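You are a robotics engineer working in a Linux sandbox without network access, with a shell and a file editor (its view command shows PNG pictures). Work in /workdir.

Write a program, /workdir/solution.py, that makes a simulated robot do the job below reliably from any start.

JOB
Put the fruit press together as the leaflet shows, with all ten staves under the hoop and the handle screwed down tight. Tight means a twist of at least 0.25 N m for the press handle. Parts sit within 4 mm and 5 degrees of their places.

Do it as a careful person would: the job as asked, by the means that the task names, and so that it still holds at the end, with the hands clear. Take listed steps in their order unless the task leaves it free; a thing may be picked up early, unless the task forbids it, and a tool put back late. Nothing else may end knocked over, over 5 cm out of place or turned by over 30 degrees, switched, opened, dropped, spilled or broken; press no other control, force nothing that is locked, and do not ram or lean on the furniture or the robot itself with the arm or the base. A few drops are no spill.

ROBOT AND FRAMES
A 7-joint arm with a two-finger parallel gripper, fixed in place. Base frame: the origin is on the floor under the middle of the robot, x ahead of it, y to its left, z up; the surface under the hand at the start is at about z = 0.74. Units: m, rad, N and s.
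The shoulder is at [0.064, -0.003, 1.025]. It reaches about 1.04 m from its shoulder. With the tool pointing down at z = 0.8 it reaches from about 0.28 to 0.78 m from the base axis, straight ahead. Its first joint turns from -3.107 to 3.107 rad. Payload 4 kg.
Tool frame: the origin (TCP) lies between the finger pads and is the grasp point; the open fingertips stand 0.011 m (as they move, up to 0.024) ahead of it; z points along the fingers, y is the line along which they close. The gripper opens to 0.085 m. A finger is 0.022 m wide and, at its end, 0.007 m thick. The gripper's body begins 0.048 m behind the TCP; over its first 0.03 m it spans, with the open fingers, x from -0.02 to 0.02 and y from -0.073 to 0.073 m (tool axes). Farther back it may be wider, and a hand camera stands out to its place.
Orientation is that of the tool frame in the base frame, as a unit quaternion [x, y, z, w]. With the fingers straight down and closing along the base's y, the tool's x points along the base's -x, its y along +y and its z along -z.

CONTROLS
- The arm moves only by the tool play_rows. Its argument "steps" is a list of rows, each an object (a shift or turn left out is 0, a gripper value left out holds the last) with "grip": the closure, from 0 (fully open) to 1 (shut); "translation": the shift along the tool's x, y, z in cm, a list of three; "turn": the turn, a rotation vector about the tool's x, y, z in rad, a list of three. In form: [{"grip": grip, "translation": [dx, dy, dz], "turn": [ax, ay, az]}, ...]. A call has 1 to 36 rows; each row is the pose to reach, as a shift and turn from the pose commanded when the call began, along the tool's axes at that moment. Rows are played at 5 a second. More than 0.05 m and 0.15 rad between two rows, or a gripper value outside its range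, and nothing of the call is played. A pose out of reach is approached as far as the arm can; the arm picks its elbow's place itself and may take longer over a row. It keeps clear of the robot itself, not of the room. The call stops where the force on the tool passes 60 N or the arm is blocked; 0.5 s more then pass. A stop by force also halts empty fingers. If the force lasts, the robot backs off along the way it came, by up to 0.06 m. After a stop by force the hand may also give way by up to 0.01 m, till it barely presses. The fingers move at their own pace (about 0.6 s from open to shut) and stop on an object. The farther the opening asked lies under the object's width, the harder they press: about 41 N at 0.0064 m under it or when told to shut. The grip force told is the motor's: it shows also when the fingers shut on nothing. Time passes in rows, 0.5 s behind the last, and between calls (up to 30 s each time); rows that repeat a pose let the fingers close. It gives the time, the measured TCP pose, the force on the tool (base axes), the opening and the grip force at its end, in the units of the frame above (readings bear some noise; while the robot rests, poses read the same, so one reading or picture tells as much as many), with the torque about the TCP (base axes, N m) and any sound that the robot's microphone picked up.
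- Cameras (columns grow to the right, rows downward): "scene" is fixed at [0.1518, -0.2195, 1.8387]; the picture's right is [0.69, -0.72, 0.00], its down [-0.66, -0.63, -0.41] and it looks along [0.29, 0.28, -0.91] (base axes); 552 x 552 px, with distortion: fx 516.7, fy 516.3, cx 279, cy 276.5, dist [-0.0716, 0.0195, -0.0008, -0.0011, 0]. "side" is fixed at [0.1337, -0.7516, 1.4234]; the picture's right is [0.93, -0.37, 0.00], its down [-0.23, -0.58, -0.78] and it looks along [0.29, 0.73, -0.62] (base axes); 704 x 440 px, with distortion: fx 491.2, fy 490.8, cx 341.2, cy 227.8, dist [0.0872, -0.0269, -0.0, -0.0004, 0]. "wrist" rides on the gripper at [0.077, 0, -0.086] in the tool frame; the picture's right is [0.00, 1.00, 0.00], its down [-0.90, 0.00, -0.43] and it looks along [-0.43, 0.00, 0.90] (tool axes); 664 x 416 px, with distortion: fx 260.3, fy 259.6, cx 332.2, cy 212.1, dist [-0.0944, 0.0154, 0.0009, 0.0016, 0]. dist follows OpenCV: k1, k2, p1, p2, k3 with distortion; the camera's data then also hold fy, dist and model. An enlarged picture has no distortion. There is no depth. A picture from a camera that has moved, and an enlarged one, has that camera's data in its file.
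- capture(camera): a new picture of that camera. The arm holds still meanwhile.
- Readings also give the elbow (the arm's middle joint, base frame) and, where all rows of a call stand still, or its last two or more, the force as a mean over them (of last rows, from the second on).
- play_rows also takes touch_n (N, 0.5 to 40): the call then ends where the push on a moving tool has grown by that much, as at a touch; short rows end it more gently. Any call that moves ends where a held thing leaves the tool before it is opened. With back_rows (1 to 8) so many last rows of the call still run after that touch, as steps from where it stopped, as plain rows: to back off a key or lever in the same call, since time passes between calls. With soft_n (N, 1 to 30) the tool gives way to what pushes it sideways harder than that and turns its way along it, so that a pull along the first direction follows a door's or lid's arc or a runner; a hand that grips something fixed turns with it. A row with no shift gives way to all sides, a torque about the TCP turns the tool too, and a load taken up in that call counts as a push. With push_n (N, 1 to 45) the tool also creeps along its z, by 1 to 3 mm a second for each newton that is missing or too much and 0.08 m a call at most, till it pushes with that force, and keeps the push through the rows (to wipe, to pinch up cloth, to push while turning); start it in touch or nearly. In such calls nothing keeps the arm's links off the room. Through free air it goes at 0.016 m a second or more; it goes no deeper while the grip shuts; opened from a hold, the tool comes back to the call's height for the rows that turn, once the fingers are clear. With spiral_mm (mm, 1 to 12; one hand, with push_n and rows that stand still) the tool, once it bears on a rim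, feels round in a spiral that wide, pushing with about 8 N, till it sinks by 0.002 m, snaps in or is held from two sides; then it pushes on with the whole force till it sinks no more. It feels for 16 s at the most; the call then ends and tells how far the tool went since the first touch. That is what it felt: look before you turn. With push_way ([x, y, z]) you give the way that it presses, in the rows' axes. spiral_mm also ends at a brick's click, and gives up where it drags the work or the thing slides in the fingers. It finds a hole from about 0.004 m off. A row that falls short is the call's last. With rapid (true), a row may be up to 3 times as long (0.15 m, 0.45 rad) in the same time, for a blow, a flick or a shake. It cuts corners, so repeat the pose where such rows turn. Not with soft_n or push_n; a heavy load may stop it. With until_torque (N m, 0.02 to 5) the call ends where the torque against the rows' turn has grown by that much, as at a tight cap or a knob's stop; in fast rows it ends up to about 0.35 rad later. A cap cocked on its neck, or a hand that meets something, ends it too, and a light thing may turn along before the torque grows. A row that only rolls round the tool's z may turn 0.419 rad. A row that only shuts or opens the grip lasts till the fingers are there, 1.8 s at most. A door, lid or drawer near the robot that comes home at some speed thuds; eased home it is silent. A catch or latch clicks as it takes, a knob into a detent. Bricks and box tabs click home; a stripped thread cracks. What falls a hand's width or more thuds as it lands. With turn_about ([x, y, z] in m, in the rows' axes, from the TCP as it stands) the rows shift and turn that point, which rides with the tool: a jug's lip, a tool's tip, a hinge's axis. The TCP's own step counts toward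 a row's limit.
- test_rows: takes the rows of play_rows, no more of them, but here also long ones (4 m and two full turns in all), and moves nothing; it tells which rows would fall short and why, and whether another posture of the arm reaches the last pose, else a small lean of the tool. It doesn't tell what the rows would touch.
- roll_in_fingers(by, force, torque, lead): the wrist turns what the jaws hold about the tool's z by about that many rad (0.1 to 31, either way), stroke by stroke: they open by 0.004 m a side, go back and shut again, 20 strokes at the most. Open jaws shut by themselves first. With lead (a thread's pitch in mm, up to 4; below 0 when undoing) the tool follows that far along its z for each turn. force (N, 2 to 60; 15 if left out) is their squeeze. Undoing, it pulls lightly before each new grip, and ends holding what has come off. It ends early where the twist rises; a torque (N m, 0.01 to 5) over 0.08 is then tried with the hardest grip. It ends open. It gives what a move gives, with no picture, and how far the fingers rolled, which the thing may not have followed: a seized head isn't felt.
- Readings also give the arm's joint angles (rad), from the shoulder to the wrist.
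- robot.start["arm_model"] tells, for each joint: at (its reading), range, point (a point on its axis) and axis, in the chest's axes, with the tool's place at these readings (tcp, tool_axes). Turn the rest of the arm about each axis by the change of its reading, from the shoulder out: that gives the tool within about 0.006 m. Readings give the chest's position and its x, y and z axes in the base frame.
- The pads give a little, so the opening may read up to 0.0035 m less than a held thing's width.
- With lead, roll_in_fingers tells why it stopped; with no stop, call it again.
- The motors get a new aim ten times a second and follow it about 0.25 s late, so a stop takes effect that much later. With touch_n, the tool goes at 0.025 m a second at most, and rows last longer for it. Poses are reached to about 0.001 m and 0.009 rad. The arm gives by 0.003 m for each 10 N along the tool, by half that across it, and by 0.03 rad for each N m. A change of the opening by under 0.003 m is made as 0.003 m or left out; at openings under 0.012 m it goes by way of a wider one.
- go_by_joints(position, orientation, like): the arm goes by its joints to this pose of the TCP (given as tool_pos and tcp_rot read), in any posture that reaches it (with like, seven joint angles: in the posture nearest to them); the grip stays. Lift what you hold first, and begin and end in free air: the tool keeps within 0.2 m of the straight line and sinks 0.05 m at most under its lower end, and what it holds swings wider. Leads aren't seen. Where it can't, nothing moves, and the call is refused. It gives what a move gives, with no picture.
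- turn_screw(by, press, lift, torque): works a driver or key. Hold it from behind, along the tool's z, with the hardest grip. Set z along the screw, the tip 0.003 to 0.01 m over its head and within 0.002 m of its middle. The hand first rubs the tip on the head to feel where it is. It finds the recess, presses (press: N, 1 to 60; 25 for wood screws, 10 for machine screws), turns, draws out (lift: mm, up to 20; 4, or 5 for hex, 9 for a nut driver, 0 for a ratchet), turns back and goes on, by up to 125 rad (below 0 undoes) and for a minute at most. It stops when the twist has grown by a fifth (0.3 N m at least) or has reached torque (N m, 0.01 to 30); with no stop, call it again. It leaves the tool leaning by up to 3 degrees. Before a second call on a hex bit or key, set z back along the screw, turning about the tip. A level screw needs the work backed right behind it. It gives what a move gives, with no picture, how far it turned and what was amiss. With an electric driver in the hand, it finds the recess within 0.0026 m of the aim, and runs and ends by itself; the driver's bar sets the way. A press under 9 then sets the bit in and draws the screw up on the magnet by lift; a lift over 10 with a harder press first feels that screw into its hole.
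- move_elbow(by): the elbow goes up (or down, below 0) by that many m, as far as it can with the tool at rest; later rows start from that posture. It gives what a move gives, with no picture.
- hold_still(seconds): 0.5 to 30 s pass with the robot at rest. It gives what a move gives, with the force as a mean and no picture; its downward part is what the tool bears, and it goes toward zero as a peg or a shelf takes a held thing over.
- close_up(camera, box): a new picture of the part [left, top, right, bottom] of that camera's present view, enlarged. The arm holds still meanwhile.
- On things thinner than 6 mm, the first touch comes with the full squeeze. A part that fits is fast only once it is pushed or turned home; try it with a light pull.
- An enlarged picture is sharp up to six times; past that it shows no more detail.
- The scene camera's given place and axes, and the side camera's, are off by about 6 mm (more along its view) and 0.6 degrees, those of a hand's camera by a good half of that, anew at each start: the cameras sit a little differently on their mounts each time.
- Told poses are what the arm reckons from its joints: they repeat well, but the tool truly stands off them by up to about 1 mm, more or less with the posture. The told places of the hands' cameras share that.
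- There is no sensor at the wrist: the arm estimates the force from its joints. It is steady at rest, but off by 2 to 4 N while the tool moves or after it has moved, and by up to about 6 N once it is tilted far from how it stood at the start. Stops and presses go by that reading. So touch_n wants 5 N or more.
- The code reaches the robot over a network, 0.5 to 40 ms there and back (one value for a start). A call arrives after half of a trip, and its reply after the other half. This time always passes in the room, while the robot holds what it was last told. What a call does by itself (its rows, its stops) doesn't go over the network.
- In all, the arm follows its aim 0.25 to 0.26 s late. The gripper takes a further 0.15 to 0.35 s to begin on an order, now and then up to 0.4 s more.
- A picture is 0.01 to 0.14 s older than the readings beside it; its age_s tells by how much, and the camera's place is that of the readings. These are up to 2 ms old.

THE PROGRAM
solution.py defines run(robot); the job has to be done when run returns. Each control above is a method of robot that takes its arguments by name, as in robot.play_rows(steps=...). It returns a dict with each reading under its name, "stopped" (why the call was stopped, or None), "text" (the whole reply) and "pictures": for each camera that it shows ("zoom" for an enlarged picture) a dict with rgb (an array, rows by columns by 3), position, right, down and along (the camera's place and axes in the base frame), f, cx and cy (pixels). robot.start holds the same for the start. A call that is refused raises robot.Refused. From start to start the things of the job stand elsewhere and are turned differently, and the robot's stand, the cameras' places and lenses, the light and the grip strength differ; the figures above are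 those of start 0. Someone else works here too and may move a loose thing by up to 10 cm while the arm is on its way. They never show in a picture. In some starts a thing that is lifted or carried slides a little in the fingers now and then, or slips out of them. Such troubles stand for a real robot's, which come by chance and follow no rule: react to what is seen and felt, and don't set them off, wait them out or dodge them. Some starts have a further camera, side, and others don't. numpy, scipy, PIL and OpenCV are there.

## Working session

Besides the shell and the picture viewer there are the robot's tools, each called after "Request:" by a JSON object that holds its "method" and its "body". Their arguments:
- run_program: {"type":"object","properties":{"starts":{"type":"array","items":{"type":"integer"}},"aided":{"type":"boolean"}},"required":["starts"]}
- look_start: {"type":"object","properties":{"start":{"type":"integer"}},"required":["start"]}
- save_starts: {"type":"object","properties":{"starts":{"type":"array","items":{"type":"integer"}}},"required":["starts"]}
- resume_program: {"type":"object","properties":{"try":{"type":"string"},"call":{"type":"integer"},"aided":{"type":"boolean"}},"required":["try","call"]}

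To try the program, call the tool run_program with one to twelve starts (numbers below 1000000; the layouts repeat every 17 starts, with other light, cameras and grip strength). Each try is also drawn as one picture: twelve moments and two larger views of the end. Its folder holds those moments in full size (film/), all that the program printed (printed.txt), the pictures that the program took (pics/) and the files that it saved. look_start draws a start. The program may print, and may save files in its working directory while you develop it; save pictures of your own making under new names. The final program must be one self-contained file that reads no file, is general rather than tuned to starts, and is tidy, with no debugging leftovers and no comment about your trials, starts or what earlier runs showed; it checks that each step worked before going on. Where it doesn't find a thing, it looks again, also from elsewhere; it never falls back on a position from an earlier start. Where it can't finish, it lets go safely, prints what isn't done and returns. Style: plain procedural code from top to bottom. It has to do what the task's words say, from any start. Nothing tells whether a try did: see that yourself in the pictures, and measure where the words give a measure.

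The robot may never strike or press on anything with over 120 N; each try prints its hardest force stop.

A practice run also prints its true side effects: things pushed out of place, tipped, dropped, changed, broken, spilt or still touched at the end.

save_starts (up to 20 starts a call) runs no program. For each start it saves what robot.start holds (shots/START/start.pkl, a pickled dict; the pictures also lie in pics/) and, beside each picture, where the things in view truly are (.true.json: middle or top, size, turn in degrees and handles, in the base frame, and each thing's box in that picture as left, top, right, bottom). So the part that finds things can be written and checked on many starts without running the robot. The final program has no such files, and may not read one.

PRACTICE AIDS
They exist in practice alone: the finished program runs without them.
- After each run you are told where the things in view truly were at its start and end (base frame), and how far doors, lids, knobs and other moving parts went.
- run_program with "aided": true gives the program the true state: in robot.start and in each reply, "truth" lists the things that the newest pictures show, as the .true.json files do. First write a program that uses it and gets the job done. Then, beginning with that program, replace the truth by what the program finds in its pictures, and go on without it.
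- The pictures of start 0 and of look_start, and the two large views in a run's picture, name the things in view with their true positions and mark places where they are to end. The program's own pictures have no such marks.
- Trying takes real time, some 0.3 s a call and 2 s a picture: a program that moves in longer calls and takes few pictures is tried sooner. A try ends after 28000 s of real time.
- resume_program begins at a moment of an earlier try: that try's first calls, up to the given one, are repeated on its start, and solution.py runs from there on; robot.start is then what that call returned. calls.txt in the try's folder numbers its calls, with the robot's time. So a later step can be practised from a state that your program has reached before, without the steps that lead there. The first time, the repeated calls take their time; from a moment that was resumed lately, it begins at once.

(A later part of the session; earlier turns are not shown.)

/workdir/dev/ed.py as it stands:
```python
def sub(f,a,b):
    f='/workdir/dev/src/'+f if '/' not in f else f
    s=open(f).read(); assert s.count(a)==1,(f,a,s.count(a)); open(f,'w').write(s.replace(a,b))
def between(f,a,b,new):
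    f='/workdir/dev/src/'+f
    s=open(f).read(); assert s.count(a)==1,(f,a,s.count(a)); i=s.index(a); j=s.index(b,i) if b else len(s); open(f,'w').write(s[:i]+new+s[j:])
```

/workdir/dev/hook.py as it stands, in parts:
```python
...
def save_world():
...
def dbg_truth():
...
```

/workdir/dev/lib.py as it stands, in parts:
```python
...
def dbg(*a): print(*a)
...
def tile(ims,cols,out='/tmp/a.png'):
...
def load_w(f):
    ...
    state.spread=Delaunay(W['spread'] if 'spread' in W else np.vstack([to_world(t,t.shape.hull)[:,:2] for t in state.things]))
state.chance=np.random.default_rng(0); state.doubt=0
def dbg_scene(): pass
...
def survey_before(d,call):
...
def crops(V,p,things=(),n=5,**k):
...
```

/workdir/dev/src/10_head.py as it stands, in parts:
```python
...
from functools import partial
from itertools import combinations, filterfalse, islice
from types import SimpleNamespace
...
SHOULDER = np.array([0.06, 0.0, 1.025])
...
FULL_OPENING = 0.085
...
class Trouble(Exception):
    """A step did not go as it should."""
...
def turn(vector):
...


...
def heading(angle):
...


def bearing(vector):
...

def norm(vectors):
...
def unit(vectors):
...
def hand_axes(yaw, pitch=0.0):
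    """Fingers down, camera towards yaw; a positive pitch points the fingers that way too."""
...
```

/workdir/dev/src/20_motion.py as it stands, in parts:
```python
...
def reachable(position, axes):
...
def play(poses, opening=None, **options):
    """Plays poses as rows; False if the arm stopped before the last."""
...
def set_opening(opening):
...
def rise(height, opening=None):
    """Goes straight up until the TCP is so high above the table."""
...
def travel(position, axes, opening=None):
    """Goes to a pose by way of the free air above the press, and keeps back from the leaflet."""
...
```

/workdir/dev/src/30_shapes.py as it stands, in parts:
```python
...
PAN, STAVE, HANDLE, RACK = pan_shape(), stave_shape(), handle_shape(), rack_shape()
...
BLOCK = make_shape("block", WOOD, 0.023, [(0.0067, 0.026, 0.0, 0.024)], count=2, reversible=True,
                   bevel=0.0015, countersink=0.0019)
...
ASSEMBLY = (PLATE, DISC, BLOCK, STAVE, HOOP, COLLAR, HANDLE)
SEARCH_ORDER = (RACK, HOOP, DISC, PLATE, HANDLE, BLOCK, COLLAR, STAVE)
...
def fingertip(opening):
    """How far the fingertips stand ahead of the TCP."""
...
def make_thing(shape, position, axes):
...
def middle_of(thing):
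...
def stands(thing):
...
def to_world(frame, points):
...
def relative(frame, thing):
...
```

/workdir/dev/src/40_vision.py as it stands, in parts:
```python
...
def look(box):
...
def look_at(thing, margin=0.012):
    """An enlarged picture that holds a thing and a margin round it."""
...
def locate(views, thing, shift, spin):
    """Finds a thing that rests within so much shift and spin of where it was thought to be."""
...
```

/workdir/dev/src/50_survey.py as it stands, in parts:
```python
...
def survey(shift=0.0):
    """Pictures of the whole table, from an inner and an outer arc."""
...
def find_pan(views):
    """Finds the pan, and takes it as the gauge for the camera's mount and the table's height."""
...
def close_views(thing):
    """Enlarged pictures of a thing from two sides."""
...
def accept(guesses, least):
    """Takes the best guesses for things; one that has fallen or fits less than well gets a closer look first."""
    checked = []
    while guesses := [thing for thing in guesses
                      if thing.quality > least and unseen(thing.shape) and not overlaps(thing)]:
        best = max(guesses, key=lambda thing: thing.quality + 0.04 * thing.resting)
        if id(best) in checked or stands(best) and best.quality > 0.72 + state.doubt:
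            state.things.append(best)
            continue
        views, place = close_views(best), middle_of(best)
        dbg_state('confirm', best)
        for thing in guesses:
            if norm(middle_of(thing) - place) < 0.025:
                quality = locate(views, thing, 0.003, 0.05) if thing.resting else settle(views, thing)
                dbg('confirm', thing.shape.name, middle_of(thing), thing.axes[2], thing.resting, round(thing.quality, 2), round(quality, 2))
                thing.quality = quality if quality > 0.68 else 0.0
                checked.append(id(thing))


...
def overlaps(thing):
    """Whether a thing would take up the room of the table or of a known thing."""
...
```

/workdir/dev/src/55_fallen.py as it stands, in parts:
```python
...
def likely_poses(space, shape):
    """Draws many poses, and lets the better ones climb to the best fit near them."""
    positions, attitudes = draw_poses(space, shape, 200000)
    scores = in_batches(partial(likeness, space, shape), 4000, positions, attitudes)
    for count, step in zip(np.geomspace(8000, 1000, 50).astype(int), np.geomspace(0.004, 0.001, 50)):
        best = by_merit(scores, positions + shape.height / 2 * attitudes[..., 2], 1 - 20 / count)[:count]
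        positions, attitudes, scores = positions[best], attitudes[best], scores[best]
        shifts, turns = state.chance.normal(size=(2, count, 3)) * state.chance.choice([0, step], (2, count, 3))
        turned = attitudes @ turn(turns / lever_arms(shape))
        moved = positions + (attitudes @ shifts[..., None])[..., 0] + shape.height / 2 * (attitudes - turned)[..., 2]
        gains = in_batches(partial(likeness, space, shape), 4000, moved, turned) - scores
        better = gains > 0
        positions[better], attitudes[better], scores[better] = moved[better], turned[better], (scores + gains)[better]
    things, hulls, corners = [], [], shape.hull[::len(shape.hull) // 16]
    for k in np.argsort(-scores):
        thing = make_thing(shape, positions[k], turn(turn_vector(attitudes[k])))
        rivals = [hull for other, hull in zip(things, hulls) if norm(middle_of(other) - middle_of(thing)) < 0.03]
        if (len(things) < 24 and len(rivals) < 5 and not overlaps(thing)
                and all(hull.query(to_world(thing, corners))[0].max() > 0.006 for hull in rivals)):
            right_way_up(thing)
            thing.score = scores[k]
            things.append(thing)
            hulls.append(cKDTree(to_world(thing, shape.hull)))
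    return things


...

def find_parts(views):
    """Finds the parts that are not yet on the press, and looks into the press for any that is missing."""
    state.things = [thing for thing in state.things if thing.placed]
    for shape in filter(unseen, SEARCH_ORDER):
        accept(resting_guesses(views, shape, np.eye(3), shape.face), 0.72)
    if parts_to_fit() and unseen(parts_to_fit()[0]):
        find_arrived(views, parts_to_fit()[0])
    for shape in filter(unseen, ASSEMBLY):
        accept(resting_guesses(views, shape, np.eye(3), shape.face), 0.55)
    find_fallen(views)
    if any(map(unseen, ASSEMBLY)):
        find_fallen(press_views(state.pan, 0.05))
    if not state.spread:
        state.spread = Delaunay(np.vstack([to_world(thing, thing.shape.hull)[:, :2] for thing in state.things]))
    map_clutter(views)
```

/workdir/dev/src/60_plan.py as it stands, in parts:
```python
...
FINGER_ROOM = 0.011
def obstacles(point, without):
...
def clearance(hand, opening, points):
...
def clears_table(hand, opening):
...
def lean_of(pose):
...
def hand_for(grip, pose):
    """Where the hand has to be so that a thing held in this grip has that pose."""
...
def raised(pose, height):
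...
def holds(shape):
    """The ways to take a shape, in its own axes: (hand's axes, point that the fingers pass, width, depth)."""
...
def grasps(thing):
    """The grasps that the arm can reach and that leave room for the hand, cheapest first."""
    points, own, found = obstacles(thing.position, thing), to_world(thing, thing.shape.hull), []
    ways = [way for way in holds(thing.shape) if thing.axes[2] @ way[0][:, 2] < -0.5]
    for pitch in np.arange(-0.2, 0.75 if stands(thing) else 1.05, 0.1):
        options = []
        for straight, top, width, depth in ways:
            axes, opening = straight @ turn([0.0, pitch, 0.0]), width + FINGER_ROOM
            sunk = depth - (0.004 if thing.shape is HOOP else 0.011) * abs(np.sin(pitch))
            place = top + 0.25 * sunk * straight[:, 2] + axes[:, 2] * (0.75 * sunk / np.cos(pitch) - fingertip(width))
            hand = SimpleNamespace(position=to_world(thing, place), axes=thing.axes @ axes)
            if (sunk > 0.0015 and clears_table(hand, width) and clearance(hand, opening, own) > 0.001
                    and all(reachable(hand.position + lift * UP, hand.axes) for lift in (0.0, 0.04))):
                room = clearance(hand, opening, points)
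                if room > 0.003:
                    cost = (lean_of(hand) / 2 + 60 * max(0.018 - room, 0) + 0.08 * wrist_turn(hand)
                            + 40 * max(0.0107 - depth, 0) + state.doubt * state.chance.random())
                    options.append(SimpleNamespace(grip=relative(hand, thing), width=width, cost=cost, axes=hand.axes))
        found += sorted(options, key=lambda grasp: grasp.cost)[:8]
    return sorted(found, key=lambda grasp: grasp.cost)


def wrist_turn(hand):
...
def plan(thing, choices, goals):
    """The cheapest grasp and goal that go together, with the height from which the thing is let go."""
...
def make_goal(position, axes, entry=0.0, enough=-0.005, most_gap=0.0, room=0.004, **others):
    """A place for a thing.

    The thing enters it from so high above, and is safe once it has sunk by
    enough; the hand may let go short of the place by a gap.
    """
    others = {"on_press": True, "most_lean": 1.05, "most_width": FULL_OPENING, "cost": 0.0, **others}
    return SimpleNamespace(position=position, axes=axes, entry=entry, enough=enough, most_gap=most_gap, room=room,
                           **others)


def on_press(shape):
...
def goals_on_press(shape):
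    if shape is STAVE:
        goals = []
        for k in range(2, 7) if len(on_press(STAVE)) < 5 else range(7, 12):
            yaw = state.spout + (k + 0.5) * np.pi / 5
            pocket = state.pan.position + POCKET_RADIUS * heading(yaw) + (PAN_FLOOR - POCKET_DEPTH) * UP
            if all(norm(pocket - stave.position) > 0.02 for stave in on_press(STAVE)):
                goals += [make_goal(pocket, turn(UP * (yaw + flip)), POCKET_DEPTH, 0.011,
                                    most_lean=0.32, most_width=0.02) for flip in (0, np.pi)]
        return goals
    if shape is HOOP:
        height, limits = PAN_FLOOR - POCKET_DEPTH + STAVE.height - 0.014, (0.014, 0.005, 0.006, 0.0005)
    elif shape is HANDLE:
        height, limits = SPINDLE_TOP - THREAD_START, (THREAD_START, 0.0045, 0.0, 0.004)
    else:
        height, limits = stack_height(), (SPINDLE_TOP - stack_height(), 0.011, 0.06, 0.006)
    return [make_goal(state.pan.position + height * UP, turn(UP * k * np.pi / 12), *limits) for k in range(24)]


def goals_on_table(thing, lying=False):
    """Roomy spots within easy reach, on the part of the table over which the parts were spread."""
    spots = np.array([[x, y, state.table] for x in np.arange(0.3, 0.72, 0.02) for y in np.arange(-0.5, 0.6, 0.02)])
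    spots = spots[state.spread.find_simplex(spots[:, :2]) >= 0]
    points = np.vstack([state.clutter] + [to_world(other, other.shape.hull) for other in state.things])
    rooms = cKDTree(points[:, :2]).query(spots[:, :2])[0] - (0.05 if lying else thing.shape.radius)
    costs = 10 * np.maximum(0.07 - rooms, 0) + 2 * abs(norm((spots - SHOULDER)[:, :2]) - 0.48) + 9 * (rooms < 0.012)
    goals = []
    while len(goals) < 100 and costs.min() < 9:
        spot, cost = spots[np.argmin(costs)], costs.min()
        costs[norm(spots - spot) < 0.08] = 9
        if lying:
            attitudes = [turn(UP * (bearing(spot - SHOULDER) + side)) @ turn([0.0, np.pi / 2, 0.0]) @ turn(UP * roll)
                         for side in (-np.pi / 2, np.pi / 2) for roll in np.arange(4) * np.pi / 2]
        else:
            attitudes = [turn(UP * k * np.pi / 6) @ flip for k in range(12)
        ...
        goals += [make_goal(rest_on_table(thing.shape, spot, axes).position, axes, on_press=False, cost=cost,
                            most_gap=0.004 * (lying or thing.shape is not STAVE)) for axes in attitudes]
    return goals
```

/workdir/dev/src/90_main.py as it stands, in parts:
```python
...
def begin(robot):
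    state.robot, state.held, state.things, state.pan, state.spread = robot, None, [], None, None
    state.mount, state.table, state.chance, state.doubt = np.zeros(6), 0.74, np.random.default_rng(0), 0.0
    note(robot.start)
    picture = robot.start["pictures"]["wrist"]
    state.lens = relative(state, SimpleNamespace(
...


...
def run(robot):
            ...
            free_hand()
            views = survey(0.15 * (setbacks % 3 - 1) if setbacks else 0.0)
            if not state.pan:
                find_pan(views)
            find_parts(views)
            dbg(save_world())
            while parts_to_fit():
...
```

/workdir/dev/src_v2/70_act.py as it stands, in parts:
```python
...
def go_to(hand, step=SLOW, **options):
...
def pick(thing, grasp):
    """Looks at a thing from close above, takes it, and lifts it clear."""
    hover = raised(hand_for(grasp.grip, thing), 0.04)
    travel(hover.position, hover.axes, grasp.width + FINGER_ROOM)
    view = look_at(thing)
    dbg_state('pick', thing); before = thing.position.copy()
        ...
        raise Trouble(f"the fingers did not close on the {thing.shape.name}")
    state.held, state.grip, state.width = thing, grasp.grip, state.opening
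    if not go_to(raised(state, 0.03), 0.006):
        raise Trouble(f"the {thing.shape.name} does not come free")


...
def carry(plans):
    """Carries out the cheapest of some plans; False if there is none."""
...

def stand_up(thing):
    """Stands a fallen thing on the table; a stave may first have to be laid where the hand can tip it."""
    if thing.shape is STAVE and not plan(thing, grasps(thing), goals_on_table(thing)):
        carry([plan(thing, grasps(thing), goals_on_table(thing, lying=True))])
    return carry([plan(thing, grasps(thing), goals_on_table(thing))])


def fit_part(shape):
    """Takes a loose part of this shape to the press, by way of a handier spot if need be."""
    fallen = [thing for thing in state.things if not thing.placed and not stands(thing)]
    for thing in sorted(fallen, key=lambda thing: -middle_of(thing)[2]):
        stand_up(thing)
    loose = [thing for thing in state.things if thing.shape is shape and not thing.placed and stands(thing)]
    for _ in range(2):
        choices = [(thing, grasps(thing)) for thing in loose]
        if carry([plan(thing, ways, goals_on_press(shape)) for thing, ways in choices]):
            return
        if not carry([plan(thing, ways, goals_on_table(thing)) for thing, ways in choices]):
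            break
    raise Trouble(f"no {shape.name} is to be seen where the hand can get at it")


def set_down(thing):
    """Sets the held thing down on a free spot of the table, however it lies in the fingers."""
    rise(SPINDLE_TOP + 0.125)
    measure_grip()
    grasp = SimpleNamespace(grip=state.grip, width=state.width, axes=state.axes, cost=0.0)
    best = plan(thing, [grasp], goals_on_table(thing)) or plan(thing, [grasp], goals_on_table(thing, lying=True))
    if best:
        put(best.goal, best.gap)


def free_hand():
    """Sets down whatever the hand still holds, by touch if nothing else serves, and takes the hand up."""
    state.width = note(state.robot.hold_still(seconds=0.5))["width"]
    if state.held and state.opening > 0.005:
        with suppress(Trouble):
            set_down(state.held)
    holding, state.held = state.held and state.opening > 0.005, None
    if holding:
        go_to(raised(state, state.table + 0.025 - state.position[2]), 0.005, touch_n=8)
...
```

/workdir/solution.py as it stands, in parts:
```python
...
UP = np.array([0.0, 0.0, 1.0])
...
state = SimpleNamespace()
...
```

View /tmp/a.png

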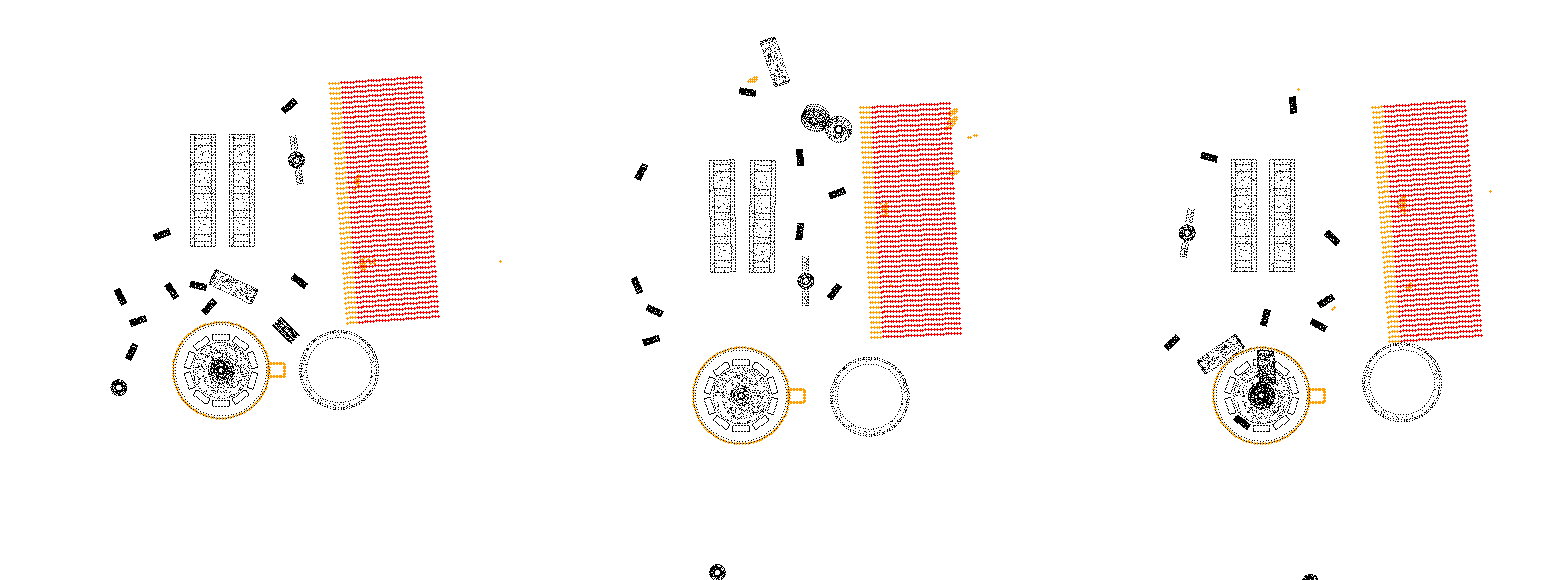

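View /workdir/start0/pics/000_side.png

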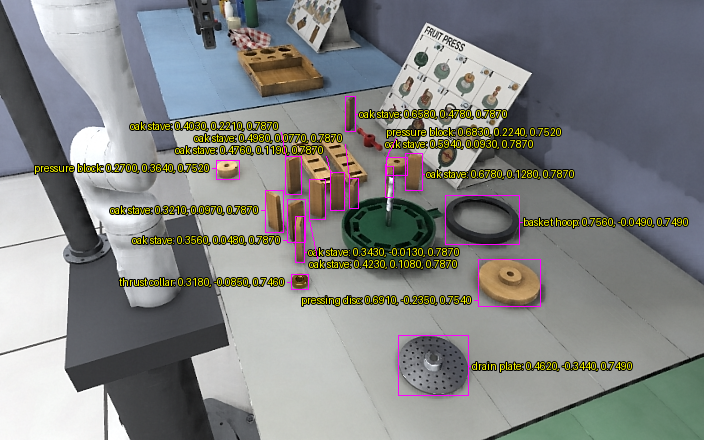

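```bash
cd /workdir/runs && python3 - <<'EOF'
import glob,re,collections,numpy as np
Q=collections.defaultdict(list)
for f in glob.glob('01[56]_*/dbg.txt'):
    for l in open(f):
        m=re.match(r'\s*(\d+)\s+([\d.]+) is_at (.*) ([\d.]+) ([\d.]+)$',l)
        if m: Q['is_at '+m[3]].append((float(m[4]),float(m[5])))
        m=re.match(r'\s*(\d+)\s+([\d.]+) pick ([a-z ]+) \[.* ([\d.]+)$',l)
        if m: Q['pick '+m[3]].append((float(m[4]),0))
        m=re.match(r'\s*(\d+)\s+([\d.]+) handle ([\d.]+) (\S+) ([\d.]+)$',l)
        if m: Q['handle'].append((float(m[5]),0))
for k in sorted(Q):
    a=np.array(Q[k]); print(k,len(a),np.sort(a[:,0])[:14],'med',np.median(a[:,0]),'miss',np.sort(a[:,1])[-4:])
EOF
cd /workdir/dev; cat > /tmp/p3.py <<'EOF'
exec(open('/workdir/dev/lib.py').read())
d='/workdir/runs/016_start107'
load_w('/workdir/dev/case_016_start107_600.pkl')
V=survey_before(d,600)
tile(crops(V,[0.46,-0.04,0.76],[],n=6,h=110,sc=2),3)
EOF
python3 /tmp/p3.py
```

```text
handle 91 [0.73 0.74 0.76 0.76 0.79 0.79 0.8  0.8  0.82 0.82 0.83 0.83 0.83 0.83] med 0.9 miss [0. 0. 0. 0.]
is_at block 39 [0.39 0.46 0.52 0.54 0.54 0.67 0.7  0.72 0.74 0.88 0.88 0.9  0.91 0.91] med 0.93 miss [1.9 2.  2.1 3.2]
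is_at collar 9 [0.99 0.99 1.   1.   1.   1.   1.   1.   1.  ] med 1.0 miss [0.7 0.8 0.9 1.1]
is_at drain plate 20 [0.4  0.88 0.9  0.9  0.91 0.92 0.94 0.95 0.96 0.96 0.97 0.97 0.97 0.97] med 0.965 miss [1.6 1.7 1.9 3.8]
is_at handle 9 [0.85 0.88 0.89 0.89 0.91 0.91 0.95 0.95 0.95] med 0.91 miss [1.1 1.1 1.2 1.2]
is_at hoop 9 [0.85 0.92 0.92 0.93 0.95 0.95 0.96 0.98 0.98] med 0.95 miss [1.1 1.1 1.4 2.1]
is_at pressing disc 16 [0.82 0.84 0.89 0.89 0.9  0.91 0.91 0.91 0.92 0.93 0.93 0.94 0.94 0.96] med 0.915 miss [1.2 1.2 1.3 1.7]
is_at stave 295 [0.22 0.22 0.24 0.24 0.25 0.25 0.28 0.28 0.28 0.28 0.29 0.29 0.29 0.29] med 0.5 miss [4.7 4.7 5.  5. ]
pick block 33 [0.9  0.9  0.92 0.93 0.94 0.95 0.95 0.95 0.95 0.95 0.95 0.95 0.96 0.96] med 0.96 miss [0. 0. 0. 0.]
pick collar 9 [0.99 1.   1.   1.   1.   1.   1.   1.   1.  ] med 1.0 miss [0. 0. 0. 0.]
pick drain plate 23 [0.86 0.88 0.89 0.92 0.92 0.93 0.94 0.95 0.95 0.95 0.96 0.97 0.97 0.97] med 0.97 miss [0. 0. 0. 0.]
pick handle 13 [0.23 0.36 0.84 0.85 0.86 0.88 0.89 0.9  0.91 0.91 0.93 0.94 0.95] med 0.89 miss [0. 0. 0. 0.]
pick hoop 9 [0.68 0.72 0.84 0.84 0.84 0.85 0.89 0.9  0.94] med 0.84 miss [0. 0. 0. 0.]
pick pressing disc 22 [0.12 0.15 0.81 0.83 0.86 0.87 0.9  0.91 0.91 0.91 0.92 0.92 0.93 0.94] med 0.92 miss [0. 0. 0. 0.]
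pick stave 154 [0.59 0.74 0.76 0.79 0.81 0.82 0.84 0.85 0.85 0.86 0.9  0.91 0.91 0.92] med 0.99 miss [0. 0. 0. 0.]
```

View /tmp/a.png

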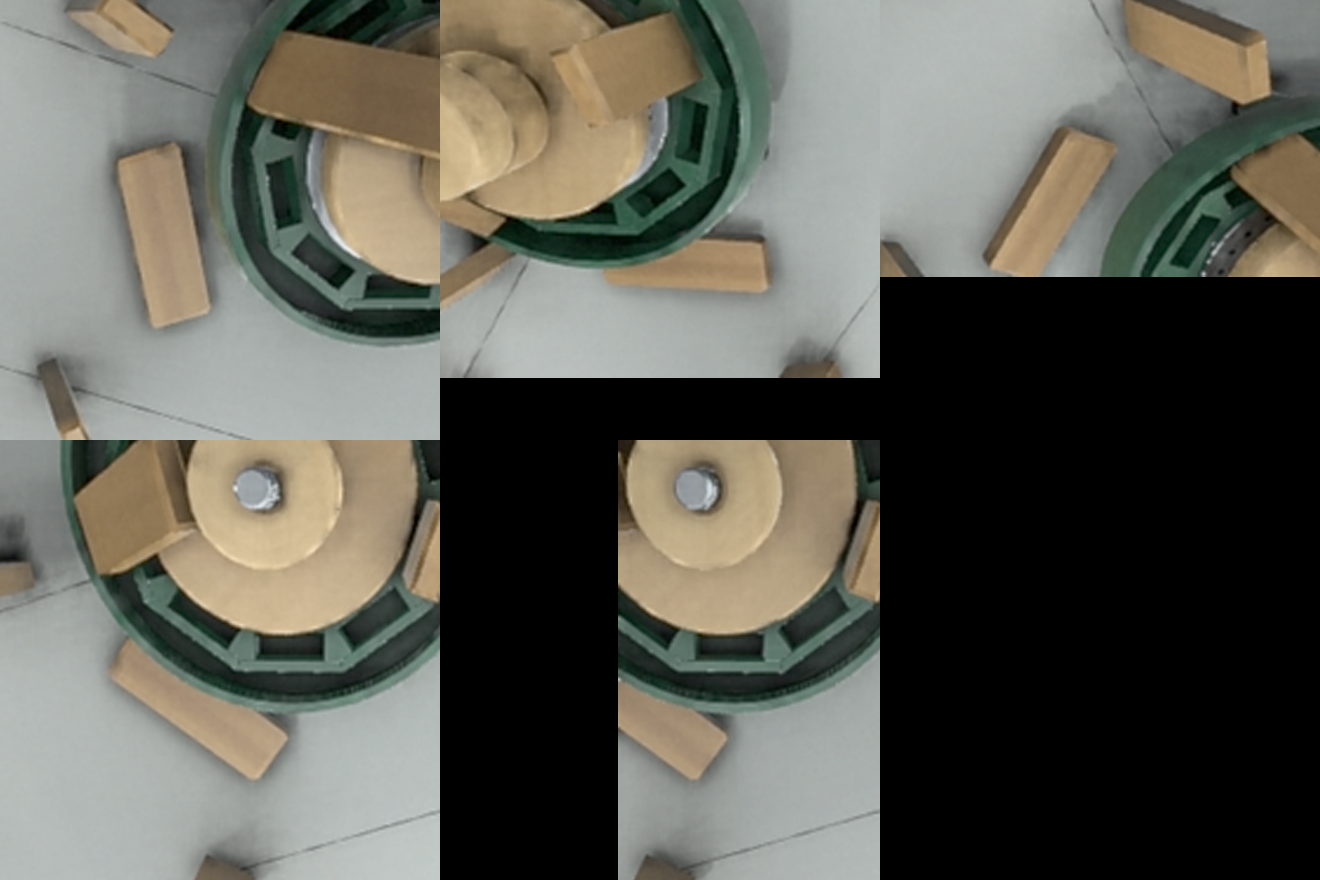

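```bash
cd /workdir/dev && cat > /tmp/p4.py <<'EOF'
exec(open('/workdir/dev/lib.py').read())
from collections import Counter
load_w('/workdir/dev/case_016_start102_284.pkl')
thing=[t for t in state.things if t.shape is BLOCK and not t.placed and not stands(t)][0]
print(thing.position, thing.axes[:,2])
goals=goals_on_table(thing); print(len(goals))
points, own = obstacles(thing.position, thing), to_world(thing, thing.shape.hull)
ways = [way for way in holds(thing.shape) if thing.axes[2] @ way[0][:, 2] < -0.5]
for pitch in np.arange(-1.0, 1.15, 0.1):
    C=Counter(); rooms=[]
    for straight, top, width, depth in ways:
        axes, opening = straight @ turn([0.0, pitch, 0.0]), width + FINGER_ROOM
        sunk = depth - 0.011 * abs(np.sin(pitch))
        place = top + 0.25 * sunk * straight[:, 2] + axes[:, 2] * (0.75 * sunk / np.cos(pitch) - fingertip(width))
        hand = SimpleNamespace(position=to_world(thing, place), axes=thing.axes @ axes)
        if sunk<=0.0015: C['sunk']+=1
        elif not clears_table(hand,width): C['table']+=1
        elif clearance(hand,opening,own)<=0.001: C['own']+=1
        else:
            grip=relative(hand,thing); ok=0
            for g in goals[:24]:
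                h=hand_for(grip,g)
                ok+=lean_of(h)<g.most_lean and clears_table(raised(h,g.most_gap),width) and reachable(h.position,h.axes)
            rc=all(reachable(hand.position + lift * UP, hand.axes) for lift in (0.0, 0.04))
            C['put' if ok else 'noput','reach' if rc else 'far']+=1
            if ok and rc: rooms.append(clearance(hand,opening,points))
    print(round(pitch,1),dict(C),np.sort(rooms)[::-1][:4])
EOF
python3 /tmp/p4.py
```

```text
[0.6604 0.0388 0.7675] [-0.6944 -0.7189 -0.0318]
120
-1.0 {'table': 48} []
-0.9 {'table': 42, ('put', 'far'): 4, ('noput', 'far'): 2} []
-0.8 {'table': 29, ('put', 'far'): 12, ('noput', 'far'): 6, ('noput', 'reach'): 1} []
-0.7 {'table': 24, ('put', 'far'): 12, ('noput', 'far'): 6, ('put', 'reach'): 4, ('noput', 'reach'): 2} [-0.0105 -0.0109 -0.0181 -0.019 ]
-0.6 {'table': 24, ('put', 'far'): 8, ('noput', 'far'): 4, ('put', 'reach'): 8, ('noput', 'reach'): 4} [-0.0061 -0.008  -0.0109 -0.0109]
-0.5 {'table': 24, ('noput', 'far'): 12, ('noput', 'reach'): 12} []
-0.4 {'table': 24, ('noput', 'far'): 6, ('noput', 'reach'): 18} []
-0.3 {'table': 24, ('noput', 'far'): 6, ('noput', 'reach'): 18} []
-0.2 {'table': 24, ('noput', 'reach'): 21, ('noput', 'far'): 3} []
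-0.1 {'table': 24, ('noput', 'reach'): 21, ('noput', 'far'): 3} []
-0.0 {'table': 24, ('noput', 'reach'): 21, ('noput', 'far'): 3} []
0.1 {'table': 24, ('noput', 'reach'): 21, ('noput', 'far'): 3} []
0.2 {'table': 24, ('noput', 'reach'): 18, ('noput', 'far'): 6} []
0.3 {'table': 24, ('noput', 'reach'): 15, ('noput', 'far'): 9} []
0.4 {'table': 24, ('noput', 'reach'): 15, ('noput', 'far'): 9} []
0.5 {'table': 24, ('noput', 'reach'): 9, ('noput', 'far'): 15} []
0.6 {'table': 24, ('noput', 'reach'): 9, ('noput', 'far'): 15} []
0.7 {'table': 24, ('noput', 'reach'): 2, ('put', 'reach'): 1, ('noput', 'far'): 14, ('put', 'far'): 7} [-0.0105]
0.8 {'table': 24, ('noput', 'reach'): 1, ('put', 'reach'): 2, ('noput', 'far'): 7, ('put', 'far'): 14} [-0.0131 -0.0155]
0.9 {'table': 32, ('noput', 'far'): 5, ('put', 'far'): 11} []
1.0 {'table': 36, ('noput', 'far'): 4, ('put', 'far'): 8} []
1.1 {'table': 36, ('noput', 'far'): 4, ('put', 'far'): 8} []
```

```bash
cd /workdir/dev
cat > /tmp/e.py <<'EOF'
exec(open('/workdir/dev/ed.py').read())
sub('60_plan.py','for pitch in np.arange(-0.2, 0.75 if stands(thing) else 1.05, 0.1):','for pitch in np.arange(-0.2, 0.75, 0.1) if stands(thing) else np.arange(-0.7, 1.05, 0.1):')
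between('60_plan.py','def goals_on_table(','\n    goals = []\n    while','''def goals_on_table(thing, lying=False):
    """Roomy spots within easy reach, on the part of the table over which the parts were spread."""
    spots = np.array([[x, y, state.table] for x in np.arange(0.3, 0.72, 0.02) for y in np.arange(-0.5, 0.6, 0.02)])
    spots = spots[state.spread.find_simplex(spots[:, :2]) >= 0]
    points = np.vstack([state.clutter] + [to_world(other, other.shape.hull) for other in state.things])
    rooms = cKDTree(points[:, :2]).query(spots[:, :2])[0] - (0.05 if lying else thing.shape.radius)
    costs = (10 * np.maximum(0.07 - rooms, 0) + 9 * (rooms < 0.012)
             + 2 * abs(norm((spots - SHOULDER)[:, :2]) - 0.48) + 0.2 * norm(spots - thing.position))''')
sub('60_plan.py','''            attitudes = [turn(UP * (bearing(spot - SHOULDER) + side)) @ turn([0.0, np.pi / 2, 0.0]) @ turn(UP * roll)
                         for side in (-np.pi / 2, np.pi / 2) for roll in np.arange(4) * np.pi / 2]
''','''            rolls = np.arange(0, 2 * np.pi, np.pi / 2 if thing.shape.period else np.pi / 6)
            attitudes = [turn(UP * (bearing(spot - SHOULDER) + side)) @ ON_ITS_SIDE @ turn(UP * roll)
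                         for side in (-np.pi / 2, np.pi / 2) for roll in rolls]
''')
sub('60_plan.py','while len(goals) < 100 and','while len(goals) < 120 and')
sub('60_plan.py','''                            most_gap=0.004 * (lying or thing.shape is not STAVE)) for axes in attitudes]
    return goals
''','''                            most_gap=0.004 * (lying or thing.shape is not STAVE)) for axes in attitudes]
    return goals


def plan_drag(thing):
    """The pose in which the shut fingertips can bear on a thing, and the way along which it gets into the open."""
    own, points, options = to_world(thing, thing.shape.hull), obstacles(thing.position, thing), []
    tree, points = cKDTree(points), points[norm((points - middle_of(thing))[:, :2]) < 0.22]
    ways = []
    for way in 0.06 * heading(np.arange(16) * np.pi / 8):
        rooms = np.array([tree.query(own + share * way)[0].min() for share in np.linspace(0, 1, 7)])
        end = middle_of(thing) + way
        if rooms.min() > min(rooms[0], 0.008) - 0.003:
            ways.append((2 * abs(norm((end - SHOULDER)[:2]) - 0.48) - 20 * np.minimum(rooms, 0.04).mean()
                         + 0.3 * (state.spread.find_simplex(end[:2]) < 0) + state.doubt * state.chance.random()
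                         - (thing.shape is not STAVE) * abs(unit(way) @ thing.axes[:, 2]), way))
    for cost, way in sorted(ways, key=lambda option: option[0])[:4]:
        for share, yaw, pitch in product((-0.3, 0, 0.3), np.arange(12) * np.pi / 6, (0.0, 0.3, 0.6)):
            spot, axes = middle_of(thing) + share * thing.shape.height * thing.axes[:, 2], hand_axes(yaw, pitch)
            spot[2] = own[norm((own - spot)[:, :2]) < 0.02, 2].max(initial=spot[2]) + 0.011 * np.sin(pitch)
            path = [SimpleNamespace(position=spot - fingertip(0.0) * axes[:, 2] + shift, axes=axes)
                    for shift in (0.0, 0.04 * UP, way / 2, way)]
            if all(reachable(hand.position, axes) for hand in path):
                room = min(clearance(hand, 0.0, points) for hand in path)
                if room > 0.003:
                    options.append((cost + pitch / 2 + abs(share) + 60 * max(0.018 - room, 0)
                                    + 0.08 * wrist_turn(path[0]), path[0], way))
    return min(options, key=lambda option: option[0])[1:] if options else None
''')
sub('10_head.py','import combinations, filterfalse, islice','import combinations, filterfalse, islice, product')
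between('70_act.py','def stand_up(thing)','def set_down(','''def stand_up(thing):
    """Stands a fallen thing on the table; it may first have to be laid where the hand can tip it."""
    if thing.shape.reversible and not plan(thing, grasps(thing), goals_on_table(thing)):
        carry([plan(thing, grasps(thing), goals_on_table(thing, lying=True))])
    return carry([plan(thing, grasps(thing), goals_on_table(thing))])


def drag(thing):
    """Draws a thing that the fingers can't get round into the open; False if they can't get at it at all."""
    best = plan_drag(thing) if to_world(thing, thing.shape.hull)[:, 2].min() < state.table + 0.01 else None
    if not best:
        return False
    hand, way = best
    dbg('drag', thing.shape.name, middle_of(thing), thing.axes[:, 2], way, lean_of(hand))
    travel(hand.position + 0.04 * UP, hand.axes, 0.0)
    go_to(raised(hand, -0.008), 0.004, touch_n=6)
    dbg('touch', (state.position - hand.position) * 1000, state.reply['ft_force'])
    if state.position[2] < hand.position[2] + 0.008:
        play([(state.position + share * way, state.axes) for share in np.linspace(0, 1, 16)],
             push_n=8, push_way=(-state.axes[2]).tolist())
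        thing.position = thing.position + way
    dbg('dragged', (state.position - hand.position) * 1000, state.reply['ft_force'])
    rise(state.position[2] - state.table + 0.05)
    set_opening(FULL_OPENING)
    if locate([look_at(thing, 0.03)], thing, 0.008, 0.3) < 0.7:
        raise Trouble(f"the {thing.shape.name} is not where it was drawn to")
    return True


def make_room(thing):
    """Moves the nearest part that stands in the hand's way to a thing."""
    near = [other for other in state.things if other is not thing and other.shape in ASSEMBLY
            and norm((middle_of(other) - middle_of(thing))[:2]) < 0.09 + other.shape.radius
            and (not other.placed or other.shape is thing.shape is STAVE and not stands(thing))]
    return any(carry([plan(other, grasps(other), goals_on_table(other))])
               for other in sorted(near, key=lambda other: norm(middle_of(other) - middle_of(thing))))


def fit_part(shape):
    """Takes a loose part of this shape to the press, by way of a handier spot if need be."""
    for _ in range(6):
        fallen = [thing for thing in state.things if not thing.placed and not stands(thing)]
        for thing in sorted(fallen, key=lambda thing: -middle_of(thing)[2]):
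            stand_up(thing)
        loose = [thing for thing in state.things if thing.shape is shape and not thing.placed]
        choices = [(thing, grasps(thing)) for thing in loose if stands(thing)]
        if carry([plan(thing, ways, goals_on_press(shape)) for thing, ways in choices]):
            return
        if not (carry([plan(thing, ways, goals_on_table(thing)) for thing, ways in choices])
                or any(map(drag, loose)) or any(map(make_room, loose))):
            break
    raise Trouble(f"no {shape.name} is to be seen where the hand can get at it")


''')
sub('70_act.py','''    state.held, state.grip, state.width = thing, grasp.grip, state.opening
''','''    state.held, state.grip, state.width, thing.placed = thing, grasp.grip, state.opening, False
''')
EOF
python3 /tmp/e.py && cat > /tmp/p5.py <<'EOF'
exec(open('/workdir/dev/lib.py').read())
for f in sorted(glob.glob('/workdir/dev/case_*.pkl')):
    load_w(f)
    print(f)
    for t in state.things:
        if not t.placed and not stands(t):
            t0=time.time(); G=grasps(t); t1=time.time()
            p=plan(t,G,goals_on_table(t)); t2=time.time()
            q=plan(t,G,goals_on_table(t,lying=True)); t3=time.time(); d=plan_drag(t)
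            print(' ',t.shape.name,middle_of(t),t.axes[:,2],len(G),'%.1f %.1f %.1f'%(t1-t0,t2-t1,time.time()-t3), p and (round(p.cost,2),p.goal.position,round(lean_of(p.grasp),2),p.gap), q and (round(q.cost,2),q.goal.position), d and (d[1],lean_of(d[0])))
EOF
python3 /tmp/p5.py; python3 lint.py
```

```text
/workdir/dev/case_016_start102_284.pkl
  stave [0.5469 0.1162 0.745 ] [-0.9001  0.4352 -0.0188] 15 0.8 0.0 7.9 None (np.float64(0.93), array([0.3598, 0.3741, 0.7461])) (array([0.06, 0.  , 0.  ]), np.float64(0.0))
  block [0.652  0.0302 0.7671] [-0.6944 -0.7189 -0.0318] 63 2.1 0.1 8.0 None (np.float64(0.54), array([ 0.4665, -0.2499,  0.766 ])) (array([0.0424, 0.0424, 0.    ]), np.float64(0.0))
/workdir/dev/case_016_start103_230.pkl
  stave [0.5898 0.5661 0.7461] [-0.3131  0.9497  0.    ] 0 0.4 0.0 0.8 None None (array([0.06, 0.  , 0.  ]), np.float64(0.3000000000000005))
  block [0.6707 0.4549 0.7631] [-0.2958 -0.6227  0.7244] 45 0.9 0.6 1.2 (np.float64(0.98), array([ 0.44  , -0.3   ,  0.7401]), np.float64(0.45), np.float64(0.0)) (np.float64(1.2), array([ 0.428 , -0.311 ,  0.7661])) (array([-0.06,  0.  ,  0.  ]), np.float64(0.3000000000000005))
/workdir/dev/case_016_start107_600.pkl
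  stave [ 0.4411 -0.0185  0.7474] [0.819  0.5738 0.0086] 0 1.0 0.0 7.5 None None (array([0.  , 0.06, 0.  ]), np.float64(0.0))
  stave [ 0.5329 -0.043   0.8397] [ 0.0543 -0.5943  0.8024] 84 2.3 0.4 10.5 (np.float64(1.23), array([ 0.46  , -0.28  ,  0.7406]), np.float64(0.13), np.float64(0.0)) (np.float64(1.45), array([ 0.5088, -0.2822,  0.7466])) (array([0.0424, 0.0424, 0.    ]), np.float64(0.0))
/workdir/dev/case_016_start107_933.pkl
  stave [ 0.4412 -0.0186  0.7474] [0.8207 0.5712 0.012 ] 0 0.8 0.0 7.2 None None (array([0.  , 0.06, 0.  ]), np.float64(0.0))
  stave [ 0.5048 -0.1807  0.8517] [0.0722 0.3021 0.9505] 27 0.4 0.3 8.3 (np.float64(1.08), array([ 0.46  , -0.28  ,  0.7406]), np.float64(0.02), np.float64(0.0)) None (array([-0.023 , -0.0554,  0.    ]), np.float64(0.0))
  stave [ 0.5231 -0.0418  0.8368] [ 0.0435 -0.565   0.824 ] 80 2.2 0.3 10.9 (np.float64(1.03), array([ 0.46  , -0.28  ,  0.7406]), np.float64(0.08), np.float64(0.0)) (np.float64(1.19), array([ 0.5088, -0.2822,  0.7466])) (array([0.0424, 0.0424, 0.    ]), np.float64(0.0))
shadows height in rise
unused local half_x in rectangle
unused local half_y in rectangle
unused local height in rectangle
shadows height in rectangle
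unused local middle in rectangle
unused local height in circle
shadows height in circle
shadows height in make_shape
shadows height in rack_shape
shadows height in cell_points
shadows height in flatten
unused local middle in table_colour
shadows height in focus
shadows height in template
shadows height in proposals
unused local shift in survey
unused local side in survey
unused local slope in find_leaflet
shadows height in resting_guesses
unused local least in accept
unused local rim in find_parts
shadows height in fallen_guesses
unused local without in obstacles
shadows height in raised
unused local top in holds
unused local radius in holds
unused local bottom in holds
unused local width in holds
unused local thickness in holds
unused local sideways in holds
unused local shape in on_press
unused local height in goals_on_press
shadows height in goals_on_press
unused local limits in goals_on_press
unused local cost in goals_on_table
shadows roll in goals_on_table
shadows height in lower
shadows height in sight_handle
unused local play_rows in _Dropper
unused local handle in screw_down
unused globals {'_real_play_rows', 'dbg_truth'}
state never set set()
long lines [1410, 1419]
```

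```bash
cd /workdir/dev && cat > /tmp/e.py <<'EOF'
exec(open('/workdir/dev/ed.py').read())
sub('70_act.py','''        choices = [(thing, grasps(thing)) for thing in loose if stands(thing)]
        if carry([plan(thing, ways, goals_on_press(shape)) for thing, ways in choices]):
''','''        goals = goals_on_press(shape)
        choices = [(thing, grasps(thing)) for thing in loose if goals and stands(thing)]
        if carry([plan(thing, ways, goals) for thing, ways in choices]):
''')
sub('70_act.py','''    best = plan_drag(thing) if to_world(thing, thing.shape.hull)[:, 2].min() < state.table + 0.01 else None
''','''    best = plan_drag(thing) if middle_of(thing)[2] < state.table + 0.04 else None
''')
sub('70_act.py','''    hover = raised(hand_for(grasp.grip, thing), 0.04)
''','''    hover = raised(hand_for(grasp.grip, thing), 0.04)
    state.visited.append(middle_of(thing))
''')
sub('60_plan.py','''            if all(norm(pocket - stave.position) > 0.02 for stave in on_press(STAVE)):
''','''            if not overlaps(make_thing(STAVE, pocket, turn(UP * yaw))):
''')
sub('60_plan.py','''"most_width": FULL_OPENING, "cost": 0.0, **others}''','''"most_width": FULL_OPENING,
              "cost": state.doubt * state.chance.random(), **others}''')
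sub('50_survey.py','''    """Takes the best guesses for things; one that has fallen or fits less than well gets a closer look first."""''',
'''    """Takes the best guesses for things.

    One that has fallen, fits less than well, or is where the hand has been before gets a closer look first.
    """''')
sub('50_survey.py','''        if id(best) in checked or stands(best) and best.quality > 0.72 + state.doubt:
            state.things.append(best)
            continue
        views, place = close_views(best), middle_of(best)
''','''        place = middle_of(best)
        plain = stands(best) and best.quality > 0.72 and all(norm(place - old) > 0.02 for old in state.visited)
        if plain or id(best) in checked:
            state.things.append(best)
            continue
        views = close_views(best)
''')
sub('55_fallen.py','''            thing.score = scores[k]
''','')
between('55_fallen.py','def find_parts(views)','    for shape in filter(unseen, SEARCH_ORDER):\n        accept(resting','''def find_parts(shift):
    """Finds the parts that are not yet on the press, and looks into the press for any that is missing."""
    views = survey(shift)
    if not state.pan:
        find_pan(views)
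    state.things = [thing for thing in state.things if thing.placed]
''')
sub('90_main.py','''            views = survey(0.15 * (setbacks % 3 - 1) if setbacks else 0.0)
            if not state.pan:
                find_pan(views)
            find_parts(views)
''','''            find_parts(0.15 * (setbacks % 3 - 1) if setbacks else 0.0)
''')
sub('90_main.py','''    state.robot, state.held, state.things, state.pan, state.spread = robot, None, [], None, None
''','''    state.robot, state.held, state.pan, state.spread, state.things, state.visited = robot, None, None, None, [], []
''')
sub('/workdir/dev/lib.py','state.doubt=0','state.doubt=0; state.visited=[]')
EOF
python3 /tmp/e.py && cat > x1.py <<'EOF'


def tr(tag):
    T = state.robot.capture(camera='scene').get('truth') or []
    T = look([0, 0, 664, 416]) and dbg_truth()
    dbg(tag, [(e['name'], e['centre'], e['tilt']) for e in T if 3 < e['tilt'] < 177 or e['name'] == 'pressure block'])
def run(robot):
    begin(robot); free_hand(); find_parts(0.0); dbg(save_world())
    for shape in (STAVE, BLOCK):
        try:
            things = [t for t in state.things if t.shape is shape]
            best = min(filter(None, [plan(t, grasps(t), goals_on_table(t, lying=True)) for t in things]), key=lambda p: p.cost)
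            thing = best.thing
            carry([best]); tr('laid')
            for k in range(2):
                dbg('result', drag(thing), middle_of(thing), thing.axes[:, 2]); tr('dragged')
            dbg('stand', stand_up(thing))
        except (Trouble, ValueError) as e:
            dbg('TROUBLE', e); tr('trouble'); free_hand()
    thing = [t for t in state.things if t.shape is HANDLE][0]
    best = plan(thing, grasps(thing), goals_on_table(thing))
    pick(thing, best.grasp)
    spot = best.goal.position
    axes = hand_axes(bearing(spot - SHOULDER)) @ turn([1.0, 0, 0])
    travel(spot + 0.06 * UP, axes); state.held = None; set_opening(0.07); rise(0.2)
    travel(spot + 0.2 * UP, hand_axes(bearing(spot - SHOULDER))); tr('handle')
    try:
        find_parts(0.0); dbg(save_world())
        dbg([(t.shape.name, middle_of(t), t.axes[:, 2]) for t in state.things if not t.placed and not stands(t)])
        thing = [t for t in state.things if t.shape is HANDLE][0]
        dbg('result', drag(thing))
    except (Trouble, IndexError) as e:
        dbg('TROUBLE', e)
    tr('end')
EOF
python3 build.py x1.py
```

```text
1593 lines
```

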